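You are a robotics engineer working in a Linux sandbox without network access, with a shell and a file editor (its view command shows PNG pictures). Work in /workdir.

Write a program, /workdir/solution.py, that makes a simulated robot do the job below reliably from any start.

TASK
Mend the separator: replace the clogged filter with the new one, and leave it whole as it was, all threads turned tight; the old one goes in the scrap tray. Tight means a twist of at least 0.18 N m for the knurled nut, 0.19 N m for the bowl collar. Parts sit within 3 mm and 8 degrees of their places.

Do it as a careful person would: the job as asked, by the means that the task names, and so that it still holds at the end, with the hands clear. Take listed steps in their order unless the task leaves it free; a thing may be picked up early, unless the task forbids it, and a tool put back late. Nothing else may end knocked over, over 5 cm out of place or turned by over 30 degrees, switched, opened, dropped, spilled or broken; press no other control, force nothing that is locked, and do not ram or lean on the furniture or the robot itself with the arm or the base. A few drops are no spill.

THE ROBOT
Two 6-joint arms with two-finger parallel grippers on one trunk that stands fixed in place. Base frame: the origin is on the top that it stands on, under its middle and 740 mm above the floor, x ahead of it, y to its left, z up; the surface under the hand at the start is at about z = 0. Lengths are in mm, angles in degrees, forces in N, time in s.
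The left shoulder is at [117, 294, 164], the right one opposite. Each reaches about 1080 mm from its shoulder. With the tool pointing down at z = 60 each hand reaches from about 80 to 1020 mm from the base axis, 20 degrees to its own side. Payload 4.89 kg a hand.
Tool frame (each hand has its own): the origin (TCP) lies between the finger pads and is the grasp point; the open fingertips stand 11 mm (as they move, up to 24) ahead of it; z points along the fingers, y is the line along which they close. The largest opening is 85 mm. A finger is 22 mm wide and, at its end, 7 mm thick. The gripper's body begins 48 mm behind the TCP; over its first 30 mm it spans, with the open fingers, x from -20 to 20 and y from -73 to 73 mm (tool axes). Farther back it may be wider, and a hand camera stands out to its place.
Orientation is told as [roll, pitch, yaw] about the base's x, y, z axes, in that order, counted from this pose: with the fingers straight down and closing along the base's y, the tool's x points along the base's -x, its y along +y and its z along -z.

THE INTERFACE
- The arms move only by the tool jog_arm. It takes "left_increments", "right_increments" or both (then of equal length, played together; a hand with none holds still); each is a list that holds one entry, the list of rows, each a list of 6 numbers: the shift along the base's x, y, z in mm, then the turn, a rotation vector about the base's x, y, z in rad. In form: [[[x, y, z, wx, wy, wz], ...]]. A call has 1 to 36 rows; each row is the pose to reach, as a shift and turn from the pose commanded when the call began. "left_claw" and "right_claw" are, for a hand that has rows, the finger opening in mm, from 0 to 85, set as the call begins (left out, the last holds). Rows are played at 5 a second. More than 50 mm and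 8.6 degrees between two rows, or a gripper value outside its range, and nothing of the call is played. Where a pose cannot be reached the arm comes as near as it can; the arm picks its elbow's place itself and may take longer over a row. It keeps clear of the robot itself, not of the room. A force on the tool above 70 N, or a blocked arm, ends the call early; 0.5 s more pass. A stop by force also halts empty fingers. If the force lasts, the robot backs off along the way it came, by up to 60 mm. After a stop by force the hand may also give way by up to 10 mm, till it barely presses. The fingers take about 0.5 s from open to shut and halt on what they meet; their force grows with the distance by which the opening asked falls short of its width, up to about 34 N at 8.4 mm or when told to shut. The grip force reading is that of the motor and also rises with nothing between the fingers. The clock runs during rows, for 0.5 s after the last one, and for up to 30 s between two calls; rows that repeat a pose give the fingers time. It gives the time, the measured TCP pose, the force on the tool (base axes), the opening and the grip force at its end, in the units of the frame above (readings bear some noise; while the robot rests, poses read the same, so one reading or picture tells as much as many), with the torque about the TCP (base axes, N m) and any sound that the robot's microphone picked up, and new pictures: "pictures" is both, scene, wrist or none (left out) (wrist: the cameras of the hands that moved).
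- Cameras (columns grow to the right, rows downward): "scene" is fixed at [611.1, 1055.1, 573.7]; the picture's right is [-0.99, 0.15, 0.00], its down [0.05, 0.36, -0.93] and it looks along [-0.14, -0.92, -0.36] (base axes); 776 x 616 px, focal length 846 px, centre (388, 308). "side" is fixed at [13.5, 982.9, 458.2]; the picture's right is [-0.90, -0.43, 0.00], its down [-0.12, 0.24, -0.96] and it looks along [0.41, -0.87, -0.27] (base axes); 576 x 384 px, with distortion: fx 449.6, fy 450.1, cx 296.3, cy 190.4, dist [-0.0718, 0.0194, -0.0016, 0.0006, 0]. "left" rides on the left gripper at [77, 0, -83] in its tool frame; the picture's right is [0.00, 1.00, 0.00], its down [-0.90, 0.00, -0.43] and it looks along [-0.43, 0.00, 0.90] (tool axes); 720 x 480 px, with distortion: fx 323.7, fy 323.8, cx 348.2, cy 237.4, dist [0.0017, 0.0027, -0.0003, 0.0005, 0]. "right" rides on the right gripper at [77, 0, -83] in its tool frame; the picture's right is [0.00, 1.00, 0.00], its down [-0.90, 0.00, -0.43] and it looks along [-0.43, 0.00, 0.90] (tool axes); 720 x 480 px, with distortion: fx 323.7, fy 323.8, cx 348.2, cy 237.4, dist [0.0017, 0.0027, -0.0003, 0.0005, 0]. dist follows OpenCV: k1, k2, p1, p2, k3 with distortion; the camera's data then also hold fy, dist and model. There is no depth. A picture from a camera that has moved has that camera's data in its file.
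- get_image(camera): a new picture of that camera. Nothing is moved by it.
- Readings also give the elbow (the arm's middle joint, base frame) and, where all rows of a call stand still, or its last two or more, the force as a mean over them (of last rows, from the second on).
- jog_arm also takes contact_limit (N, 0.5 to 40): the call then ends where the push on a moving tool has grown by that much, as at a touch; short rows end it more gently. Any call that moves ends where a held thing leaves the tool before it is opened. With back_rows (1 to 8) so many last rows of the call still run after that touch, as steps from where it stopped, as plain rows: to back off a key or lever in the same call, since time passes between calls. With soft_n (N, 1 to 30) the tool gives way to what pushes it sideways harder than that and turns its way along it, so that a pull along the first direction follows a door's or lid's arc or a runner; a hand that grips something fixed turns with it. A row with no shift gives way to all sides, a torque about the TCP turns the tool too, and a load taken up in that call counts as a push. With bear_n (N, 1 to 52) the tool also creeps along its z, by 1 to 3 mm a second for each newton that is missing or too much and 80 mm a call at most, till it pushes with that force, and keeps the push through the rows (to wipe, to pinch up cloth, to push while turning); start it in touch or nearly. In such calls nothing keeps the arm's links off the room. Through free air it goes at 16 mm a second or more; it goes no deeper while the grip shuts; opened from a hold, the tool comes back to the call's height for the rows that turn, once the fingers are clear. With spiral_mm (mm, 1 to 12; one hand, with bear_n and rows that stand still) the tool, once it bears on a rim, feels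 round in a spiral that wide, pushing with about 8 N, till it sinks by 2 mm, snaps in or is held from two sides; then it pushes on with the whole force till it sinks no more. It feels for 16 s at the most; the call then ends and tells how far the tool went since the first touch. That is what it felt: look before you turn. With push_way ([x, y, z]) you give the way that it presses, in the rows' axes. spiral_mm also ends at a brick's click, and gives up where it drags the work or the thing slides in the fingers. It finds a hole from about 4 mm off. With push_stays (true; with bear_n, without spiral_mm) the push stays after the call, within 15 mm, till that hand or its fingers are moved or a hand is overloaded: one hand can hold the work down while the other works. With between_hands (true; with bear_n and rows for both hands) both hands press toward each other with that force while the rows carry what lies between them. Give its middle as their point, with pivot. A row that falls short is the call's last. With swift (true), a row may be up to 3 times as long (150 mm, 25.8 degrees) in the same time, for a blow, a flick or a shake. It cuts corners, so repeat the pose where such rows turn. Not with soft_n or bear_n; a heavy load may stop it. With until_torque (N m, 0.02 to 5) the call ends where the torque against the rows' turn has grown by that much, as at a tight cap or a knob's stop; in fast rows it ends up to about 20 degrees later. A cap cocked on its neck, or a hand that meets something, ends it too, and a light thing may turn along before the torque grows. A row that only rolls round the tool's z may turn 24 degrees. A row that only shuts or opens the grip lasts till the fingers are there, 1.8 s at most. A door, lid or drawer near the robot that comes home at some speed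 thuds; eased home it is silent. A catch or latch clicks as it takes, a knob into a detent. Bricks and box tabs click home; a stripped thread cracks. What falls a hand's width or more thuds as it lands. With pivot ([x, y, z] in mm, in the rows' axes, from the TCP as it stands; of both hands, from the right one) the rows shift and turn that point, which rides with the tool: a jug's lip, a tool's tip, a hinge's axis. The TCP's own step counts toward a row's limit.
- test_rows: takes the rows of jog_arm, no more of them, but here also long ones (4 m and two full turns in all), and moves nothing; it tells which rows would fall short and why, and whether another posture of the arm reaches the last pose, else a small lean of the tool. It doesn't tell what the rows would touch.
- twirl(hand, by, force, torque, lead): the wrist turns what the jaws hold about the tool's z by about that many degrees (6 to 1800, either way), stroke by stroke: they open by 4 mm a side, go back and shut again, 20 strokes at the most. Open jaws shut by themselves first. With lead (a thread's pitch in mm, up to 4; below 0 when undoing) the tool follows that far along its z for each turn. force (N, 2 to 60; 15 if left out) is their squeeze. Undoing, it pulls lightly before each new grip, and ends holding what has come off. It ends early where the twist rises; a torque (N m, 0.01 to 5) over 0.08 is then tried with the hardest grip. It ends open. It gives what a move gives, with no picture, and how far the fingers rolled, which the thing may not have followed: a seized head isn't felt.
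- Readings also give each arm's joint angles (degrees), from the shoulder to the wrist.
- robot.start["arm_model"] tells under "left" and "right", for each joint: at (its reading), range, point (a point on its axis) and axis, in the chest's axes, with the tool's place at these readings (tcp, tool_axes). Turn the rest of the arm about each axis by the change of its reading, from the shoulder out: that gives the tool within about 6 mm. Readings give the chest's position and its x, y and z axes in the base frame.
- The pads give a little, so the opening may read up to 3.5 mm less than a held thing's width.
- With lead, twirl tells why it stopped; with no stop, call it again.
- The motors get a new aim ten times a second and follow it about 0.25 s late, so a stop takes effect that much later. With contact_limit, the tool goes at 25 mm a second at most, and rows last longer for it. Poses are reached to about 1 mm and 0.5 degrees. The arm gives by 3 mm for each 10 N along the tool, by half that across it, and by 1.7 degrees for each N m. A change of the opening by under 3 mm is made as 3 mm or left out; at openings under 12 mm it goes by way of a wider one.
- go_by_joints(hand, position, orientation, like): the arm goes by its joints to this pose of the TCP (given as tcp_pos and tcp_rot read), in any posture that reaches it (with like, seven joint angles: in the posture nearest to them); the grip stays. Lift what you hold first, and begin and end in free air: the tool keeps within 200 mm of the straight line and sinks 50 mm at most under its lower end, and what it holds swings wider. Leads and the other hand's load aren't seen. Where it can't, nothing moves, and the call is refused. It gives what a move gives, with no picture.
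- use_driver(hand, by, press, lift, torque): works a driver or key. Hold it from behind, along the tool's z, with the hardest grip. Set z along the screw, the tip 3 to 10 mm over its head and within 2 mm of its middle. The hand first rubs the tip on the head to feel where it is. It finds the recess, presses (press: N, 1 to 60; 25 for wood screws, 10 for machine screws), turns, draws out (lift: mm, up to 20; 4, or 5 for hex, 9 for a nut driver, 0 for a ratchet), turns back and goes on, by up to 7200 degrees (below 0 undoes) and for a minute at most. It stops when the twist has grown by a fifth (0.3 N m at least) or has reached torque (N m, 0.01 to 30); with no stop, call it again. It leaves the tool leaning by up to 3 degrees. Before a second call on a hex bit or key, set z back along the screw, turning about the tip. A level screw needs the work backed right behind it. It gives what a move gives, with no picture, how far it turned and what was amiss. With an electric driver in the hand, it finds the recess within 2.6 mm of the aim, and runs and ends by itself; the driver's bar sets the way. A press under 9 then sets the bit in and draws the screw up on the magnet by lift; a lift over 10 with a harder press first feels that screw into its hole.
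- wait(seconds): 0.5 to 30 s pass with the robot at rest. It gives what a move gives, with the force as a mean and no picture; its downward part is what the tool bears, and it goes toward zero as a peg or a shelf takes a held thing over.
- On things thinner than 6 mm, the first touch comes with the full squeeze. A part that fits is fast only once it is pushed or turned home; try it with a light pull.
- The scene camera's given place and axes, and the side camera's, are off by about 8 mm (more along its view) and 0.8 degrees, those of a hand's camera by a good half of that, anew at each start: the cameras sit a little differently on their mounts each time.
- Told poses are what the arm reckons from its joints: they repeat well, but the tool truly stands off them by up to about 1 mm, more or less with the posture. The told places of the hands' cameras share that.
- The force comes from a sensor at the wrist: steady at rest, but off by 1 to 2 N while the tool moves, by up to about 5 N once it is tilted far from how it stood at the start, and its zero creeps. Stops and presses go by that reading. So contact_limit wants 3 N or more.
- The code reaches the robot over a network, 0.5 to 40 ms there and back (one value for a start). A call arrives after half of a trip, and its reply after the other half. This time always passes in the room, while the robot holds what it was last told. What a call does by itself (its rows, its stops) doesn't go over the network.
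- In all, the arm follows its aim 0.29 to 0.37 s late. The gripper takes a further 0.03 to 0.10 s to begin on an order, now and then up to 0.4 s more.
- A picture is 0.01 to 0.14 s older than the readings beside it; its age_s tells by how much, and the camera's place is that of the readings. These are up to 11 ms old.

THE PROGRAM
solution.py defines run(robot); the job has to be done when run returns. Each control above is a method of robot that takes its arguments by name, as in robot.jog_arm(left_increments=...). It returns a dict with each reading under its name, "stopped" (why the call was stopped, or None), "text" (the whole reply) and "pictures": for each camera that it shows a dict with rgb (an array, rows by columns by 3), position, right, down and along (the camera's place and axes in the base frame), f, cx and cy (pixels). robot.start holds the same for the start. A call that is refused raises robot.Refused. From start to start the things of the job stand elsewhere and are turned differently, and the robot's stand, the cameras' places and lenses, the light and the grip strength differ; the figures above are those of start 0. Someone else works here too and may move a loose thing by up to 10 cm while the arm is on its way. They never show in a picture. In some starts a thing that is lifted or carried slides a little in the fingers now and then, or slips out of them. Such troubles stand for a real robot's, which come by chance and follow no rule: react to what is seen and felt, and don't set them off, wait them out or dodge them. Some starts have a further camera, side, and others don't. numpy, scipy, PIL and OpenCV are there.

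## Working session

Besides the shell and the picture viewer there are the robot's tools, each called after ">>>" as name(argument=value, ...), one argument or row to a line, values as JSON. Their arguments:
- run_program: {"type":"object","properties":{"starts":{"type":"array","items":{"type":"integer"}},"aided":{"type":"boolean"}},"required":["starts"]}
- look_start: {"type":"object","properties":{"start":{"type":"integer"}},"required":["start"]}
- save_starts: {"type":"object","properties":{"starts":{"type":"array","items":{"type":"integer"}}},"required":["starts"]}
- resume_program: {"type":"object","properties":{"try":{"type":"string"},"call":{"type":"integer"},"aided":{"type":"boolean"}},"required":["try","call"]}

Start 0 reads:
clock: 0.0
left_tcp_pos: [600.9, 516.7, 327.8]
left_tcp_rot: [-0.1, 0.0, 0.0]
left_ft_force: [0.2, -0.2, 0.0]
left_torque: [0.03, 0.03, 0.0]
left_grip_width: 85.1
left_gripper_force: 0.0
left_joint angles: [-24.3, 5.6, 0.0, 86.9, 92.4, 89.9, -24.2]
left_elbow: [101.0, 431.0, 587.1]
right_tcp_pos: [388.8, 19.1, 356.0]
right_tcp_rot: [0.1, 0.1, -0.1]
right_ft_force: [0.0, 0.1, 0.1]
right_torque: [-0.01, 0.0, 0.01]
right_grip_width: 85.1
right_gripper_force: 0.1
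right_joint angles: [38.9, 5.4, 0.0, 83.0, 88.4, 89.8, 39.0]
right_elbow: [87.2, -390.0, 587.0]
chest position: [-0.0, -0.2, 164.0]
chest axes: [[1.0, 0.0, 0.0], [0.0, 1.0, 0.0], [0.0, 0.0, 1.0]]
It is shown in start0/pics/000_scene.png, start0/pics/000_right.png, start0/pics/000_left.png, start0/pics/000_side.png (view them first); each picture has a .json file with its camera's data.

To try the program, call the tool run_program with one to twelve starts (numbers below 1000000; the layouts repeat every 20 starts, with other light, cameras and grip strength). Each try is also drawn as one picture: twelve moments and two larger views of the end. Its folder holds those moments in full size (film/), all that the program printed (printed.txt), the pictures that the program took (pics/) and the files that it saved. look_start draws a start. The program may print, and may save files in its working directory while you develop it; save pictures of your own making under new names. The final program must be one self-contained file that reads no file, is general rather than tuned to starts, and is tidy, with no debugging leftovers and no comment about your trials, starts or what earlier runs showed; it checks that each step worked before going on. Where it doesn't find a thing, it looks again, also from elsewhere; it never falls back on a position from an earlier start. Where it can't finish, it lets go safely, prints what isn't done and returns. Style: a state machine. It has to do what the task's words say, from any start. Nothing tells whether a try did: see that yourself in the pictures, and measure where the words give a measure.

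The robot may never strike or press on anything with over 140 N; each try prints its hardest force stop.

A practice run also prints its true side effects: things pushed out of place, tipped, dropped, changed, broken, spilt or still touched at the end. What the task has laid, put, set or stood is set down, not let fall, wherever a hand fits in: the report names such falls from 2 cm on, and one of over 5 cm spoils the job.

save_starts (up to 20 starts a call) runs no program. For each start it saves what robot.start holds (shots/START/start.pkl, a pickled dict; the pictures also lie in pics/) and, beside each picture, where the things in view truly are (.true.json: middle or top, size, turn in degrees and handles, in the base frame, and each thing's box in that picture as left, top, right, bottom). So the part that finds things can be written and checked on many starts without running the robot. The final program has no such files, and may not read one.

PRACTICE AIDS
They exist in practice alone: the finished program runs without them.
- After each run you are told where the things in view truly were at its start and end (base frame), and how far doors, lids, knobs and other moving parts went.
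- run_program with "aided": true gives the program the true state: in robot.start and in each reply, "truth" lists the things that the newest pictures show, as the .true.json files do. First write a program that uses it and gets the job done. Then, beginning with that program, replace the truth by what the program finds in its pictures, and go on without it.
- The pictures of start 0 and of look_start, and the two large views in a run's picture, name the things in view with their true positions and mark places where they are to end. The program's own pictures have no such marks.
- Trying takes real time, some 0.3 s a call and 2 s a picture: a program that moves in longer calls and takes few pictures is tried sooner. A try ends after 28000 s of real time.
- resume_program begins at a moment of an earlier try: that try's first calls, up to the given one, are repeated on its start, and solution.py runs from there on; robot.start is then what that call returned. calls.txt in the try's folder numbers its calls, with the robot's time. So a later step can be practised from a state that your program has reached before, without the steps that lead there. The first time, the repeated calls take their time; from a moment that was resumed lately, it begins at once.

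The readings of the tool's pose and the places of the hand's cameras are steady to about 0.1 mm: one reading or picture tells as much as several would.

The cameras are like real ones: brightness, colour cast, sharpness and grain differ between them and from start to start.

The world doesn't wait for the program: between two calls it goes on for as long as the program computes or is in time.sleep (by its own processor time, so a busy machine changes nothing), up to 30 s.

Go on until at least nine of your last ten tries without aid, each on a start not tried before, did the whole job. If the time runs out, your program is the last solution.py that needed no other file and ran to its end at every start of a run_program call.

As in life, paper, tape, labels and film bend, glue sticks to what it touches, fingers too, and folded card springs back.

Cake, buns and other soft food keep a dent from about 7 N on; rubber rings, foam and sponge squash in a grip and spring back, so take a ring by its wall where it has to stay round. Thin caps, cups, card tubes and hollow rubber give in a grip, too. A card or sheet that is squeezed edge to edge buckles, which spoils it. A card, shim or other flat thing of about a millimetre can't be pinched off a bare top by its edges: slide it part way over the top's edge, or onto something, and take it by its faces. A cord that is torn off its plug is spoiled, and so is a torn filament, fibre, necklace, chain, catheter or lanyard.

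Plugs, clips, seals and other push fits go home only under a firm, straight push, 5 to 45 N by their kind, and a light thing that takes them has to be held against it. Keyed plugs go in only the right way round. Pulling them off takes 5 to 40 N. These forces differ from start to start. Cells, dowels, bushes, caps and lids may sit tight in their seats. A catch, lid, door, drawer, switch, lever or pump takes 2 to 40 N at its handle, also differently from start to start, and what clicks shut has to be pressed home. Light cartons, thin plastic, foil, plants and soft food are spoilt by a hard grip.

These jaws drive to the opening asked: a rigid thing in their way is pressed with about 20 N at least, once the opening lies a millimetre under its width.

```bash
cd /workdir; ls -laR . | head -60; nproc; free -g; python3 -c "import cv2, scipy, numpy; print(cv2.__version__, scipy.__version__, numpy.__version__)"
```

```text
.:
total 16
drwxr-xr-x  4 agent agent 4096 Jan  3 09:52 .
drwxr-xr-x 22 root  root  4096 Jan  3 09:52 ..
drwxr-xr-x  2 agent agent 4096 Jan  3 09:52 pics
drwxr-xr-x  3 agent agent 4096 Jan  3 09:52 start0

./pics:
total 8
drwxr-xr-x 2 agent agent 4096 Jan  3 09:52 .
drwxr-xr-x 4 agent agent 4096 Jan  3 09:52 ..

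./start0:
total 12
drwxr-xr-x 3 agent agent 4096 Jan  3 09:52 .
drwxr-xr-x 4 agent agent 4096 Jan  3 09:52 ..
drwxr-xr-x 2 agent agent 4096 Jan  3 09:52 pics

./start0/pics:
total 2004
drwxr-xr-x 2 agent agent   4096 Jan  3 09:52 .
drwxr-xr-x 3 agent agent   4096 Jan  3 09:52 ..
-rw-r--r-- 1 agent agent    272 Jan  1  1970 000_left.json
-rw-r--r-- 1 agent agent 444591 Jan  1  1970 000_left.png
-rw-r--r-- 1 agent agent    269 Jan  1  1970 000_right.json
-rw-r--r-- 1 agent agent 484384 Jan  1  1970 000_right.png
-rw-r--r-- 1 agent agent    194 Jan  1  1970 000_scene.json
-rw-r--r-- 1 agent agent 718532 Jan  1  1970 000_scene.png
-rw-r--r-- 1 agent agent    273 Jan  1  1970 000_side.json
-rw-r--r-- 1 agent agent 371208 Jan  1  1970 000_side.png
2
               total        used        free      shared  buff/cache   available
Mem:               3           0           3           0           0           3
Swap:              0           0           0
4.12.0 1.16.1 2.3.5
```

View /workdir/start0/pics/000_scene.png

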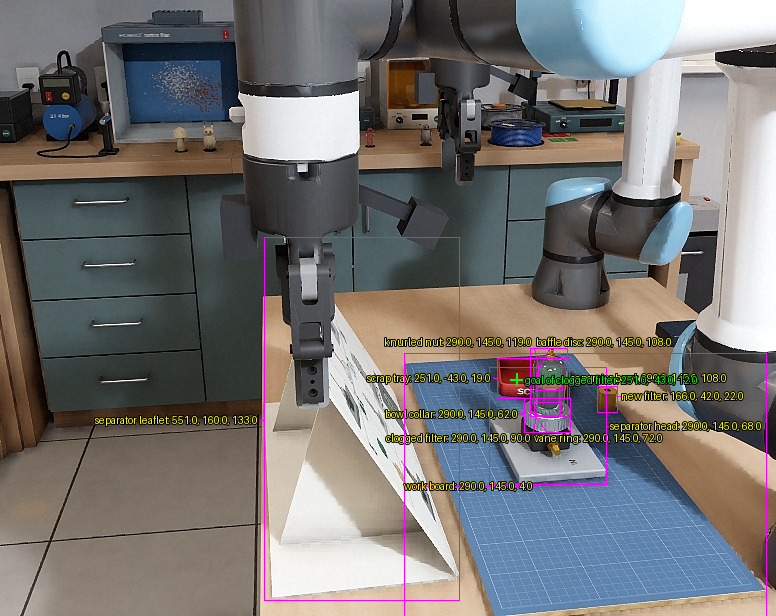

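View /workdir/start0/pics/000_right.png

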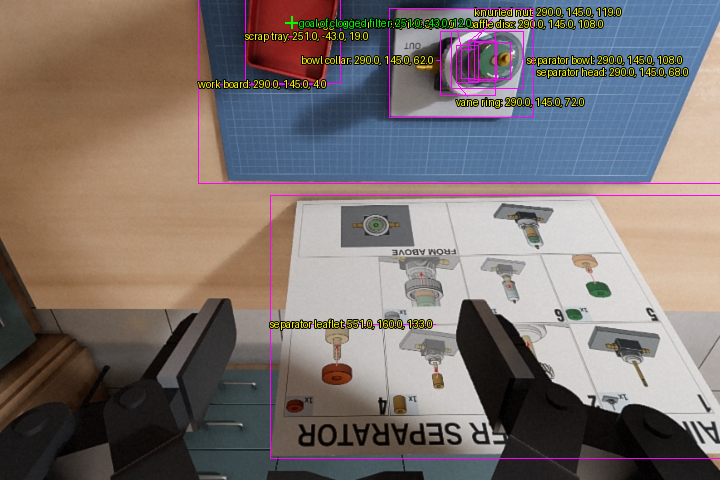

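View /workdir/start0/pics/000_left.png

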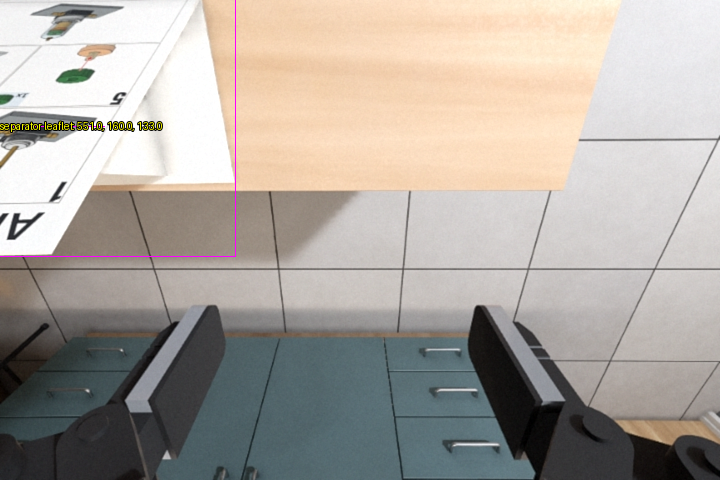

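View /workdir/start0/pics/000_side.png

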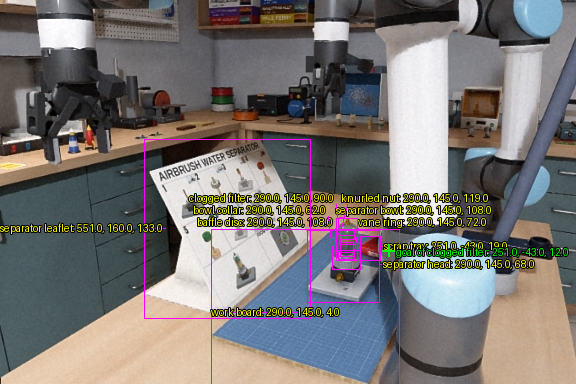

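>>> save_starts(
  starts=[0,1,2,3,4,5,6,7,8,9,10,11,12,13,14,15,16,17,18,19],
)

```text
shots/0: start.pkl, pics/000_scene.true.json, pics/000_right.true.json, pics/000_left.true.json, pics/000_side.true.json
shots/1: start.pkl, pics/000_scene.true.json, pics/000_right.true.json, pics/000_left.true.json, pics/000_side.true.json
shots/2: start.pkl, pics/000_scene.true.json, pics/000_right.true.json, pics/000_left.true.json, pics/000_side.true.json
shots/3: start.pkl, pics/000_scene.true.json, pics/000_right.true.json, pics/000_left.true.json, pics/000_side.true.json
shots/4: start.pkl, pics/000_scene.true.json, pics/000_right.true.json, pics/000_left.true.json, pics/000_side.true.json
shots/5: start.pkl, pics/000_scene.true.json, pics/000_right.true.json, pics/000_left.true.json, pics/000_side.true.json
shots/6: start.pkl, pics/000_scene.true.json, pics/000_right.true.json, pics/000_left.true.json, pics/000_side.true.json
shots/7: start.pkl, pics/000_scene.true.json, pics/000_right.true.json, pics/000_left.true.json, pics/000_side.true.json
shots/8: start.pkl, pics/000_scene.true.json, pics/000_right.true.json, pics/000_left.true.json, pics/000_side.true.json
shots/9: start.pkl, pics/000_scene.true.json, pics/000_right.true.json, pics/000_left.true.json, pics/000_side.true.json
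shots/10: start.pkl, pics/000_scene.true.json, pics/000_right.true.json, pics/000_left.true.json, pics/000_side.true.json
shots/11: start.pkl, pics/000_scene.true.json, pics/000_right.true.json, pics/000_left.true.json, pics/000_side.true.json
shots/12: start.pkl, pics/000_scene.true.json, pics/000_right.true.json, pics/000_left.true.json, pics/000_side.true.json
shots/13: start.pkl, pics/000_scene.true.json, pics/000_right.true.json, pics/000_left.true.json, pics/000_side.true.json
shots/14: start.pkl, pics/000_scene.true.json, pics/000_right.true.json, pics/000_left.true.json, pics/000_side.true.json
shots/15: start.pkl, pics/000_scene.true.json, pics/000_right.true.json, pics/000_left.true.json, pics/000_side.true.json
shots/16: start.pkl, pics/000_scene.true.json, pics/000_right.true.json, pics/000_left.true.json, pics/000_side.true.json
shots/17: start.pkl, pics/000_scene.true.json, pics/000_right.true.json, pics/000_left.true.json, pics/000_side.true.json
shots/18: start.pkl, pics/000_scene.true.json, pics/000_right.true.json, pics/000_left.true.json, pics/000_side.true.json
shots/19: start.pkl, pics/000_scene.true.json, pics/000_right.true.json, pics/000_left.true.json, pics/000_side.true.json
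```

```bash
cd /workdir; cat start0/pics/*.json; ls -R shots | head -40
```

```text
{"position": [523.9, 516.1, 410.4], "right": [-0.0007, 1.0, -0.0013], "down": [0.9026, 0.0013, 0.4304], "along": [0.4304, -0.0008, -0.9026], "f": 323.7, "cx": 348.2, "cy": 237.4, "fy": 323.8, "dist": [0.0017, 0.0027, -0.0003, 0.0005, 0], "model": "radial", "age_s": 0.029}{"position": [312.0, 19.0, 439.6], "right": [0.0017, 1.0, 0.0025], "down": [0.9029, -0.0026, 0.4298], "along": [0.4298, 0.0015, -0.9029], "f": 323.7, "cx": 348.2, "cy": 237.4, "fy": 323.8, "dist": [0.0017, 0.0027, -0.0003, 0.0005, 0], "model": "radial", "age_s": 0.015}{"position": [611.1, 1055.1, 573.7], "right": [-0.9888, 0.1494, 0.0], "down": [0.0545, 0.3609, -0.931], "along": [-0.1391, -0.9206, -0.365], "f": 846.2, "cx": 388.0, "cy": 308.0, "age_s": 0.016}{"position": [13.5, 982.9, 458.2], "right": [-0.9028, -0.4301, 0.0], "down": [-0.1167, 0.2449, -0.9625], "along": [0.414, -0.8689, -0.2712], "f": 449.6, "cx": 296.3, "cy": 190.4, "fy": 450.1, "dist": [-0.0718, 0.0194, -0.0016, 0.0006, 0], "model": "radial", "age_s": 0.041}shots:
0
1
10
11
12
13
14
15
16
17
18
19
2
3
4
5
6
7
8
9

shots/0:
pics
start.pkl

shots/0/pics:
000_left.json
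000_left.png
000_left.true.json
000_right.json
000_right.png
000_right.true.json
000_scene.json
000_scene.png
000_scene.true.json
000_side.json
000_side.png
000_side.true.json
```

```bash
cd /workdir; cat shots/0/pics/000_scene.true.json; echo; python3 -c "
import pickle
s=pickle.load(open('shots/0/start.pkl','rb'))
for k,v in s.items():
    if k=='pictures':
        for c,p in v.items(): print(c,{a:(b if a!='rgb' else b.shape) for a,b in p.items()})
    else: print(k,repr(v))
"
```

```text
{"time_s": 0.0, "things": [{"name": "vane ring", "centre": [290.0, 145.0, 72.0], "size": [27.0, 27.0, 8.0], "yaw": -90.0, "tilt": 0, "foot_top_z": [68.0, 76.0], "box": [534, 402, 560, 415]}, {"name": "new filter", "centre": [166.0, 42.0, 22.0], "size": [26.0, 26.0, 28.0], "yaw": 57.0, "tilt": 0, "foot_top_z": [8.0, 36.0], "box": [597, 386, 617, 412]}, {"name": "baffle disc", "centre": [290.0, 145.0, 108.0], "size": [31.0, 31.0, 9.0], "yaw": -86.0, "tilt": 0, "foot_top_z": [104.0, 113.0], "box": [536, 375, 562, 390]}, {"name": "separator bowl", "centre": [290.0, 145.0, 108.0], "size": [47.0, 47.0, 91.0], "yaw": -90.0, "tilt": 0, "foot_top_z": [62.0, 153.0], "box": [530, 348, 567, 416]}, {"name": "knurled nut", "centre": [290.0, 145.0, 119.0], "size": [27.0, 27.0, 12.0], "yaw": -90.0, "tilt": 0, "foot_top_z": [113.0, 125.0], "box": [538, 365, 561, 383]}, {"name": "bowl collar", "centre": [290.0, 145.0, 62.0], "size": [57.0, 57.0, 19.0], "yaw": -90.0, "tilt": 0, "foot_top_z": [52.0, 71.0], "box": [524, 398, 570, 432]}, {"name": "clogged filter", "centre": [290.0, 145.0, 90.0], "size": [26.0, 26.0, 28.0], "yaw": -90.0, "tilt": 0, "foot_top_z": [76.0, 104.0], "box": [537, 387, 559, 409]}, {"name": "trap scrap", "top": [251.0, -43.0, 12.0], "size": [94.0, 84.0], "yaw": 168.0}, {"name": "separator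 leaflet", "centre": [551.0, 160.0, 133.0], "size": [420.0, 193.0, 265.0], "yaw": -89.0, "tilt": 0, "foot_top_z": [0.0, 265.0], "box": [264, 237, 459, 600]}, {"name": "separator head", "centre": [290.0, 145.0, 68.0], "size": [150.0, 110.0, 119.0], "yaw": -90.0, "tilt": 0, "foot_top_z": [8.0, 127.0], "box": [489, 367, 606, 484]}, {"name": "scrap tray", "centre": [251.0, -43.0, 19.0], "size": [100.0, 90.0, 22.0], "yaw": 168.0, "tilt": 0, "foot_top_z": [8.0, 30.0], "box": [497, 358, 569, 398]}, {"name": "work board", "centre": [290.0, 145.0, 4.0], "size": [580.0, 280.0, 8.0], "yaw": -90.0, "tilt": 0, "foot_top_z": [0.0, 8.0], "box": [404, 353, 766, 616]}]}
stopped None
text 'clock: 0.0\nleft_tcp_pos: [600.9, 516.7, 327.8]\nleft_tcp_rot: [-0.1, 0.0, 0.0]\nleft_ft_force: [0.2, -0.2, 0.0]\nleft_torque: [0.03, 0.03, 0.0]\nleft_grip_width: 85.1\nleft_gripper_force: 0.0\nleft_joint angles: [-24.3, 5.6, 0.0, 86.9, 92.4, 89.9, -24.2]\nleft_elbow: [101.0, 431.0, 587.1]\nright_tcp_pos: [388.8, 19.1, 356.0]\nright_tcp_rot: [0.1, 0.1, -0.1]\nright_ft_force: [0.0, 0.1, 0.1]\nright_torque: [-0.01, 0.0, 0.01]\nright_grip_width: 85.1\nright_gripper_force: 0.1\nright_joint angles: [38.9, 5.4, 0.0, 83.0, 88.4, 89.8, 39.0]\nright_elbow: [87.2, -390.0, 587.0]\nchest position: [-0.0, -0.2, 164.0]\nchest axes: [[1.0, 0.0, 0.0], [0.0, 1.0, 0.0], [0.0, 0.0, 1.0]]'
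clock 0.0
left_tcp_pos [600.9, 516.7, 327.8]
left_tcp_rot [-0.1, 0.0, 0.0]
left_ft_force [0.2, -0.2, 0.0]
left_torque [0.03, 0.03, 0.0]
left_grip_width 85.1
left_gripper_force 0.0
left_joint angles [-24.3, 5.6, 0.0, 86.9, 92.4, 89.9, -24.2]
left_elbow [101.0, 431.0, 587.1]
right_tcp_pos [388.8, 19.1, 356.0]
right_tcp_rot [0.1, 0.1, -0.1]
right_ft_force [0.0, 0.1, 0.1]
right_torque [-0.01, 0.0, 0.01]
right_grip_width 85.1
right_gripper_force 0.1
right_joint angles [38.9, 5.4, 0.0, 83.0, 88.4, 89.8, 39.0]
right_elbow [87.2, -390.0, 587.0]
chest position [-0.0, -0.2, 164.0]
chest axes [[1.0, 0.0, 0.0], [0.0, 1.0, 0.0], [0.0, 0.0, 1.0]]
scene {'position': array([ 611.1, 1055.1,  573.7]), 'right': array([-0.9888,  0.1494,  0.    ]), 'down': array([ 0.0545,  0.3609, -0.931 ]), 'along': array([-0.1391, -0.9206, -0.365 ]), 'f': 846.2, 'cx': 388.0, 'cy': 308.0, 'age_s': 0.016, 'rgb': (616, 776, 3)}
right {'position': array([312. ,  19. , 439.6]), 'right': array([0.0017, 1.    , 0.0025]), 'down': array([ 0.9029, -0.0026,  0.4298]), 'along': array([ 0.4298,  0.0015, -0.9029]), 'f': 323.7, 'cx': 348.2, 'cy': 237.4, 'fy': 323.8, 'dist': array([ 0.0017,  0.0027, -0.0003,  0.0005,  0.    ]), 'model': 'radial', 'age_s': 0.015, 'rgb': (480, 720, 3)}
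left {'position': array([523.9, 516.1, 410.4]), 'right': array([-7.0e-04,  1.0e+00, -1.3e-03]), 'down': array([0.9026, 0.0013, 0.4304]), 'along': array([ 4.304e-01, -8.000e-04, -9.026e-01]), 'f': 323.7, 'cx': 348.2, 'cy': 237.4, 'fy': 323.8, 'dist': array([ 0.0017,  0.0027, -0.0003,  0.0005,  0.    ]), 'model': 'radial', 'age_s': 0.029, 'rgb': (480, 720, 3)}
side {'position': array([ 13.5, 982.9, 458.2]), 'right': array([-0.9028, -0.4301,  0.    ]), 'down': array([-0.1167,  0.2449, -0.9625]), 'along': array([ 0.414 , -0.8689, -0.2712]), 'f': 449.6, 'cx': 296.3, 'cy': 190.4, 'fy': 450.1, 'dist': array([-0.0718,  0.0194, -0.0016,  0.0006,  0.    ]), 'model': 'radial', 'age_s': 0.041, 'rgb': (384, 576, 3)}
arm_model {'left': {'at': [-24.28, 5.59, 0.01, 86.9, 92.42, 89.94, -24.23], 'range': [[-170.0, 170.0], [-95.0, 112.0], [0.0, 0.0], [2.0, 164.0], [-66.0, 273.0], [-170.0, 170.0], [-175.0, 175.0]], 'point': [[60.0, 420.0, 0.0], [116.7, 294.2, 0.0], [116.7, 294.2, 0.0], [100.6, 430.7, 423.0], [457.6, 591.7, 406.0], [509.9, 475.9, 406.0], [600.9, 516.9, 305.9]], 'axis': [[0.0, 0.0, -1.0], [-0.4112, 0.9116, 0.0], [0.0, 0.0, 0.0], [-0.4112, 0.9116, 0.0], [0.4112, -0.9116, 0.0], [0.9116, 0.4112, -0.0012], [0.0007, 0.0014, 1.0]], 'slides': [False, False, False, False, False, False, False], 'tcp': [600.8, 516.7, 163.8], 'tool_axes': [[-1.0, -0.0007, 0.0007], [-0.0007, 1.0, -0.0014], [-0.0007, -0.0014, -1.0]]}, 'right': {'at': [38.94, 5.37, 0.0, 83.03, 88.42, 89.84, 39.04], 'range': [[-170.0, 170.0], [-95.0, 112.0], [0.0, 0.0], [2.0, 164.0], [-66.0, 273.0], [-170.0, 170.0], [-175.0, 175.0]], 'point': [[60.0, -420.0, 0.0], [-26.7, -312.7, 0.0], [-26.7, -312.7, 0.0], [86.5, -389.6, 423.2], [391.3, -143.3, 434.2], [311.5, -44.5, 434.2], [389.1, 18.6, 334.2]], 'axis': [[0.0, 0.0, 1.0],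 [-0.6285, 0.7778, 0.0], [0.0, 0.0, 0.0], [-0.6285, 0.7778, 0.0], [0.6285, -0.7778, 0.0], [-0.7778, -0.6285, -0.0005], [-0.0014, 0.0025, -1.0]], 'slides': [False, False, False, False, False, False, False], 'tcp': [388.9, 19.0, 192.2], 'tool_axes': [[-1.0, 0.0017, 0.0014], [0.0017, 1.0, 0.0025], [-0.0014, 0.0025, -1.0]]}}
```

View /workdir/shots/0/pics/000_scene.png

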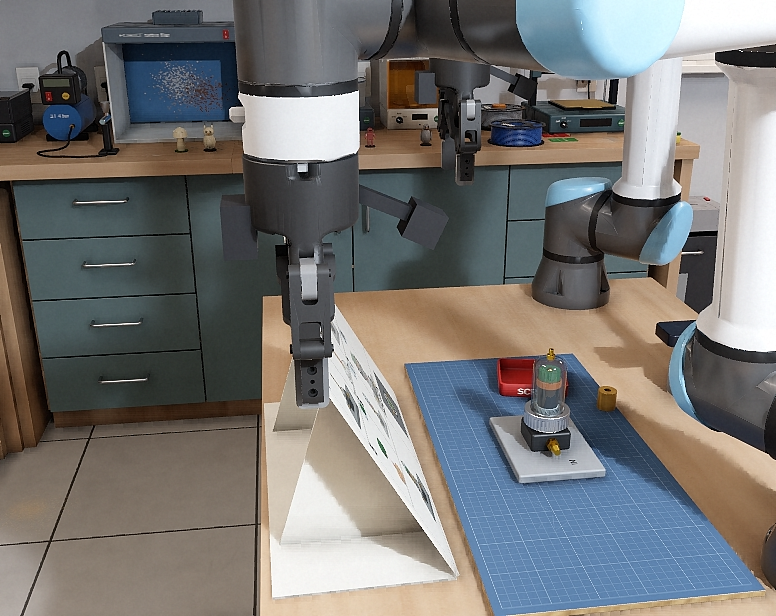

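```bash
cd /workdir; python3 -c "
import json,pickle,glob
for s in range(20):
    T={}
    for f in glob.glob(f'shots/{s}/pics/*.true.json'):
        for t in json.load(open(f))['things']: T[t['name']]=t
    st=pickle.load(open(f'shots/{s}/start.pkl','rb'))
    print('---',s,'L',st['left_tcp_pos'],st['left_tcp_rot'],'R',st['right_tcp_pos'],st['right_tcp_rot'],list(st['pictures']), st['chest position'])
    for n,t in sorted(T.items()):
        print('   ',n,t.get('centre',t.get('top')),t['size'],t['yaw'],t.get('foot_top_z'))
" > layouts.txt; head -130 layouts.txt
python3 -c "
from PIL import Image
for cam,(w,h) in dict(scene=(388,308),right=(360,240),left=(360,240)).items():
    M=Image.new('RGB',(w*5,h*4))
    for s in range(20):
        M.paste(Image.open(f'shots/{s}/pics/000_{cam}.png').resize((w,h)),((s%5)*w,(s//5)*h))
    M.save(f'm_{cam}.png')
"
```

```text
--- 0 L [600.9, 516.7, 327.8] [-0.1, 0.0, 0.0] R [388.8, 19.1, 356.0] [0.1, 0.1, -0.1] ['scene', 'right', 'left', 'side'] [-0.0, -0.2, 164.0]
    baffle disc [290.0, 145.0, 108.0] [31.0, 31.0, 9.0] -86.0 [104.0, 113.0]
    bowl collar [290.0, 145.0, 62.0] [57.0, 57.0, 19.0] -90.0 [52.0, 71.0]
    clogged filter [290.0, 145.0, 90.0] [26.0, 26.0, 28.0] -90.0 [76.0, 104.0]
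    knurled nut [290.0, 145.0, 119.0] [27.0, 27.0, 12.0] -90.0 [113.0, 125.0]
    new filter [166.0, 42.0, 22.0] [26.0, 26.0, 28.0] 57.0 [8.0, 36.0]
    scrap tray [251.0, -43.0, 19.0] [100.0, 90.0, 22.0] 168.0 [8.0, 30.0]
    separator bowl [290.0, 145.0, 108.0] [47.0, 47.0, 91.0] -90.0 [62.0, 153.0]
    separator head [290.0, 145.0, 68.0] [150.0, 110.0, 119.0] -90.0 [8.0, 127.0]
    separator leaflet [551.0, 160.0, 133.0] [420.0, 193.0, 265.0] -89.0 [0.0, 265.0]
    trap scrap [251.0, -43.0, 12.0] [94.0, 84.0] 168.0 None
    vane ring [290.0, 145.0, 72.0] [27.0, 27.0, 8.0] -90.0 [68.0, 76.0]
    work board [290.0, 145.0, 4.0] [580.0, 280.0, 8.0] -90.0 [0.0, 8.0]
--- 1 L [581.0, 336.0, 280.5] [0.0, 0.0, 0.0] R [554.8, -86.2, 291.4] [0.0, 0.0, 0.0] ['scene', 'right', 'left', 'side'] [-0.1, -0.0, 164.1]
    baffle disc [340.0, 95.0, 108.0] [31.0, 31.0, 9.0] -86.0 [104.0, 113.0]
    bowl collar [340.0, 95.0, 62.0] [57.0, 57.0, 19.0] -90.0 [52.0, 71.0]
    clogged filter [340.0, 95.0, 90.0] [26.0, 26.0, 28.0] -90.0 [76.0, 104.0]
    knurled nut [340.0, 95.0, 119.0] [27.0, 27.0, 12.0] -90.0 [113.0, 125.0]
    new filter [240.0, -83.0, 22.0] [26.0, 26.0, 28.0] 150.0 [8.0, 36.0]
    scrap tray [400.0, -125.0, 19.0] [100.0, 90.0, 22.0] -90.0 [8.0, 30.0]
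    separator bowl [340.0, 95.0, 108.0] [47.0, 47.0, 91.0] -90.0 [62.0, 153.0]
    separator head [340.0, 95.0, 68.0] [150.0, 110.0, 119.0] -90.0 [8.0, 127.0]
    separator leaflet [603.0, 78.0, 133.0] [420.0, 193.0, 265.0] -91.0 [0.0, 265.0]
    trap scrap [400.0, -125.0, 12.0] [94.0, 84.0] -90.0 None
    vane ring [340.0, 95.0, 72.0] [27.0, 27.0, 8.0] -90.0 [68.0, 76.0]
    work board [340.0, 95.0, 4.0] [580.0, 280.0, 8.0] -90.0 [0.0, 8.0]
--- 2 L [581.4, 340.2, 296.5] [0.0, 0.0, 0.0] R [456.1, -131.7, 386.6] [0.0, -0.1, 0.0] ['scene', 'right', 'left', 'side'] [0.0, 0.0, 163.9]
    baffle disc [340.0, 95.0, 108.0] [31.0, 31.0, 9.0] -86.0 [104.0, 113.0]
    bowl collar [340.0, 95.0, 62.0] [57.0, 57.0, 19.0] -90.0 [52.0, 71.0]
    clogged filter [340.0, 95.0, 90.0] [26.0, 26.0, 28.0] -90.0 [76.0, 104.0]
    knurled nut [340.0, 95.0, 119.0] [27.0, 27.0, 12.0] -90.0 [113.0, 125.0]
    new filter [281.0, -63.0, 22.0] [26.0, 26.0, 28.0] 60.0 [8.0, 36.0]
    scrap tray [400.0, -125.0, 19.0] [100.0, 90.0, 22.0] -90.0 [8.0, 30.0]
    separator bowl [340.0, 95.0, 108.0] [47.0, 47.0, 91.0] -90.0 [62.0, 153.0]
    separator head [340.0, 95.0, 68.0] [150.0, 110.0, 119.0] -90.0 [8.0, 127.0]
    separator leaflet [600.0, 95.0, 133.0] [420.0, 193.0, 265.0] -90.0 [0.0, 265.0]
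    trap scrap [400.0, -125.0, 12.0] [94.0, 84.0] -90.0 None
    vane ring [340.0, 95.0, 72.0] [27.0, 27.0, 8.0] -90.0 [68.0, 76.0]
--- 3 L [533.9, 392.2, 327.4] [0.0, 0.0, 0.0] R [473.2, -42.3, 378.4] [0.0, -0.1, -0.1] ['scene', 'right', 'left', 'side'] [-0.3, 0.0, 164.1]
    baffle disc [390.0, 145.0, 108.0] [31.0, 31.0, 9.0] -85.0 [104.0, 113.0]
    bowl collar [390.0, 145.0, 62.0] [57.0, 57.0, 19.0] -90.0 [52.0, 71.0]
    clogged filter [390.0, 145.0, 90.0] [26.0, 26.0, 28.0] -90.0 [76.0, 104.0]
    knurled nut [390.0, 145.0, 119.0] [27.0, 27.0, 12.0] -90.0 [113.0, 125.0]
    new filter [236.0, -40.0, 18.0] [26.0, 26.0, 28.0] 125.0 [-2.0, 37.0]
    scrap tray [450.0, -75.0, 19.0] [100.0, 90.0, 22.0] -90.0 [8.0, 30.0]
    separator bowl [390.0, 145.0, 108.0] [47.0, 47.0, 91.0] -90.0 [62.0, 153.0]
    separator head [390.0, 145.0, 68.0] [150.0, 110.0, 119.0] -90.0 [8.0, 127.0]
    separator leaflet [653.0, 172.0, 133.0] [420.0, 193.0, 265.0] -90.0 [0.0, 265.0]
    trap scrap [450.0, -75.0, 12.0] [94.0, 84.0] -90.0 None
    vane ring [390.0, 145.0, 72.0] [27.0, 27.0, 8.0] -90.0 [68.0, 76.0]
    work board [390.0, 145.0, 4.0] [580.0, 280.0, 8.0] -90.0 [0.0, 8.0]
--- 4 L [607.0, 377.1, 376.7] [0.0, 0.0, 0.0] R [539.9, -151.6, 307.4] [0.0, 0.0, 0.0] ['scene', 'right', 'left', 'side'] [0.1, -0.0, 163.9]
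    baffle disc [340.0, 95.0, 108.0] [31.0, 31.0, 9.0] -86.0 [104.0, 113.0]
    bowl collar [340.0, 95.0, 62.0] [57.0, 57.0, 19.0] -90.0 [52.0, 71.0]
    clogged filter [340.0, 95.0, 90.0] [26.0, 26.0, 28.0] -90.0 [76.0, 104.0]
    knurled nut [340.0, 95.0, 119.0] [27.0, 27.0, 12.0] -90.0 [113.0, 125.0]
    new filter [207.0, 8.0, 22.0] [26.0, 26.0, 28.0] -142.0 [8.0, 36.0]
    scrap tray [400.0, -125.0, 19.0] [100.0, 90.0, 22.0] -90.0 [8.0, 30.0]
    separator bowl [340.0, 95.0, 108.0] [47.0, 47.0, 91.0] -90.0 [62.0, 153.0]
    separator head [340.0, 95.0, 68.0] [150.0, 110.0, 119.0] -90.0 [8.0, 127.0]
    separator leaflet [600.0, 95.0, 133.0] [420.0, 193.0, 265.0] -90.0 [0.0, 265.0]
    trap scrap [400.0, -125.0, 12.0] [94.0, 84.0] -90.0 None
    vane ring [340.0, 95.0, 72.0] [27.0, 27.0, 8.0] -90.0 [68.0, 76.0]
    work board [340.0, 95.0, 4.0] [580.0, 280.0, 8.0] -90.0 [0.0, 8.0]
--- 5 L [626.5, 298.1, 348.9] [-0.1, -0.2, 0.1] R [650.2, -287.5, 293.9] [0.0, 0.0, 0.1] ['scene', 'right', 'left', 'side'] [-0.2, 0.2, 164.0]
    baffle disc [390.0, 45.0, 108.0] [31.0, 31.0, 9.0] -86.0 [104.0, 113.0]
    bowl collar [390.0, 45.0, 62.0] [57.0, 57.0, 19.0] -90.0 [52.0, 71.0]
    clogged filter [390.0, 45.0, 90.0] [26.0, 26.0, 28.0] -90.0 [76.0, 104.0]
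    knurled nut [390.0, 45.0, 119.0] [27.0, 27.0, 12.0] -90.0 [113.0, 125.0]
    new filter [297.0, -14.0, 22.0] [26.0, 26.0, 28.0] 140.0 [8.0, 36.0]
    scrap tray [450.0, -175.0, 19.0] [100.0, 90.0, 22.0] -90.0 [8.0, 30.0]
    separator bowl [390.0, 45.0, 108.0] [47.0, 47.0, 91.0] -90.0 [62.0, 153.0]
    separator leaflet [649.0, 57.0, 133.0] [420.0, 193.0, 265.0] -89.0 [0.0, 265.0]
    trap scrap [450.0, -175.0, 12.0] [94.0, 84.0] -90.0 None
    vane ring [390.0, 45.0, 72.0] [27.0, 27.0, 8.0] -90.0 [68.0, 76.0]
--- 6 L [540.7, 150.2, 294.5] [0.0, 0.0, 0.0] R [614.1, -413.3, 357.7] [0.0, 0.0, 0.0] ['scene', 'right', 'left', 'side'] [0.0, 0.1, 164.1]
    baffle disc [390.0, -5.0, 108.0] [31.0, 31.0, 9.0] -86.0 [104.0, 113.0]
    bowl collar [390.0, -5.0, 62.0] [57.0, 57.0, 19.0] -90.0 [52.0, 71.0]
    clogged filter [390.0, -5.0, 90.0] [26.0, 26.0, 28.0] -90.0 [76.0, 104.0]
    knurled nut [390.0, -5.0, 119.0] [27.0, 27.0, 12.0] -90.0 [113.0, 125.0]
    new filter [330.0, -136.0, 22.0] [26.0, 26.0, 28.0] 45.0 [8.0, 36.0]
    scrap tray [450.0, -225.0, 19.0] [100.0, 90.0, 22.0] -90.0 [8.0, 30.0]
    separator bowl [390.0, -5.0, 108.0] [47.0, 47.0, 91.0] -90.0 [62.0, 153.0]
    separator head [390.0, -5.0, 68.0] [150.0, 110.0, 119.0] -90.0 [8.0, 127.0]
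    separator leaflet [655.0, -3.0, 133.0] [420.0, 193.0, 265.0] -91.0 [0.0, 265.0]
    trap scrap [450.0, -225.0, 12.0] [94.0, 84.0] -90.0 None
    vane ring [390.0, -5.0, 72.0] [27.0, 27.0, 8.0] -90.0 [68.0, 76.0]
    work board [390.0, -5.0, 4.0] [580.0, 280.0, 8.0] -90.0 [0.0, 8.0]
--- 7 L [640.2, 357.2, 303.8] [0.0, 0.0, 0.0] R [536.3, -165.8, 295.8] [0.1, -0.1, -0.1] ['scene', 'right', 'left', 'side'] [0.1, 0.1, 163.9]
    baffle disc [290.0, 45.0, 108.0] [31.0, 31.0, 9.0] -86.0 [104.0, 113.0]
    bowl collar [290.0, 45.0, 62.0] [57.0, 57.0, 19.0] -90.0 [52.0, 71.0]
    clogged filter [290.0, 45.0, 90.0] [26.0, 26.0, 28.0] -90.0 [76.0, 104.0]
    knurled nut [290.0, 45.0, 119.0] [27.0, 27.0, 12.0] -90.0 [113.0, 125.0]
    new filter [192.0, 33.0, 22.0] [26.0, 26.0, 28.0] 151.0 [8.0, 36.0]
    scrap tray [350.0, -175.0, 19.0] [100.0, 90.0, 22.0] -90.0 [8.0, 30.0]
    separator bowl [290.0, 45.0, 108.0] [47.0, 47.0, 91.0] -90.0 [62.0, 153.0]
    separator head [290.0, 45.0, 68.0] [150.0, 110.0, 119.0] -90.0 [8.0, 127.0]
    separator leaflet [556.0, 58.0, 133.0] [420.0, 193.0, 265.0] -91.0 [0.0, 265.0]
    trap scrap [350.0, -175.0, 12.0] [94.0, 84.0] -90.0 None
    vane ring [290.0, 45.0, 72.0] [27.0, 27.0, 8.0] -90.0 [68.0, 76.0]
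    work board [290.0, 45.0, 4.0] [580.0, 280.0, 8.0] -90.0 [0.0, 8.0]
--- 8 L [611.8, 315.4, 294.1] [0.0, 0.0, 0.1] R [601.0, -120.1, 290.5] [0.0, 0.0, 0.0] ['scene', 'right', 'left', 'side'] [0.1, 0.1, 164.0]
    baffle disc [390.0, 95.0, 108.0] [31.0, 31.0, 9.0] -86.0 [104.0, 113.0]
    bowl collar [390.0, 95.0, 62.0] [57.0, 57.0, 19.0] -90.0 [52.0, 71.0]
    clogged filter [390.0, 95.0, 90.0] [26.0, 26.0, 28.0] -90.0 [76.0, 104.0]
    knurled nut [390.0, 95.0, 119.0] [27.0, 27.0, 12.0] -90.0 [113.0, 125.0]
    new filter [252.0, -84.0, 22.0] [26.0, 26.0, 28.0] 27.0 [8.0, 36.0]
    scrap tray [393.0, -76.0, 19.0] [100.0, 90.0, 22.0] -164.0 [8.0, 30.0]
    separator bowl [390.0, 95.0, 108.0] [47.0, 47.0, 91.0] -90.0 [62.0, 153.0]
    separator head [390.0, 95.0, 68.0] [150.0, 110.0, 119.0] -90.0 [8.0, 127.0]
    separator leaflet [648.0, 107.0, 133.0] [420.0, 193.0, 265.0] -90.0 [0.0, 265.0]
    trap scrap [393.0, -76.0, 12.0] [94.0, 84.0] -164.0 None
    vane ring [390.0, 95.0, 72.0] [27.0, 27.0, 8.0] -90.0 [68.0, 76.0]
    work board [390.0, 95.0, 4.0] [580.0, 280.0, 8.0] -90.0 [0.0, 8.0]
--- 9 L [663.3, 291.9, 289.5] [0.0, 0.0, -0.1] R [522.6, -203.0, 358.6] [-0.1, 0.0, 0.0] ['scene', 'right', 'left', 'side'] [-0.1, -0.1, 164.1]
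    baffle disc [340.0, 45.0, 108.0] [31.0, 31.0, 9.0] -86.0 [104.0, 113.0]
    bowl collar [340.0, 45.0, 62.0] [57.0, 57.0, 19.0] -90.0 [52.0, 71.0]
    clogged filter [340.0, 45.0, 90.0] [26.0, 26.0, 28.0] -90.0 [76.0, 104.0]
    knurled nut [340.0, 45.0, 119.0] [27.0, 27.0, 12.0] -90.0 [113.0, 125.0]
    new filter [285.0, -128.0, 22.0] [26.0, 26.0, 28.0] -127.0 [8.0, 36.0]
    scrap tray [400.0, -175.0, 19.0] [100.0, 90.0, 22.0] -90.0 [8.0, 30.0]
    separator bowl [340.0, 45.0, 108.0] [47.0, 47.0, 91.0] -90.0 [62.0, 153.0]
    separator leaflet [602.0, 61.0, 133.0] [420.0, 193.0, 265.0] -89.0 [0.0, 265.0]
    trap scrap [400.0, -175.0, 12.0] [94.0, 84.0] -90.0 None
    vane ring [340.0, 45.0, 72.0] [27.0, 27.0, 8.0] -90.0 [68.0, 76.0]
--- 10 L [489.3, 274.9, 308.1] [0.0, 0.0, 0.0] R [541.5, -147.3, 376.7] [0.0, -0.1, 0.0] ['scene', 'right', 'left', 'side'] [0.0, 0.0, 164.1]
    baffle disc [390.0, 95.0, 108.0] [31.0, 31.0, 9.0] -85.0 [104.0, 113.0]
    bowl collar [390.0, 95.0, 62.0] [57.0, 57.0, 19.0] -90.0 [52.0, 71.0]
    clogged filter [390.0, 95.0, 90.0] [26.0, 26.0, 28.0] -90.0 [76.0, 104.0]
    knurled nut [390.0, 95.0, 119.0] [27.0, 27.0, 12.0] -90.0 [113.0, 125.0]
```

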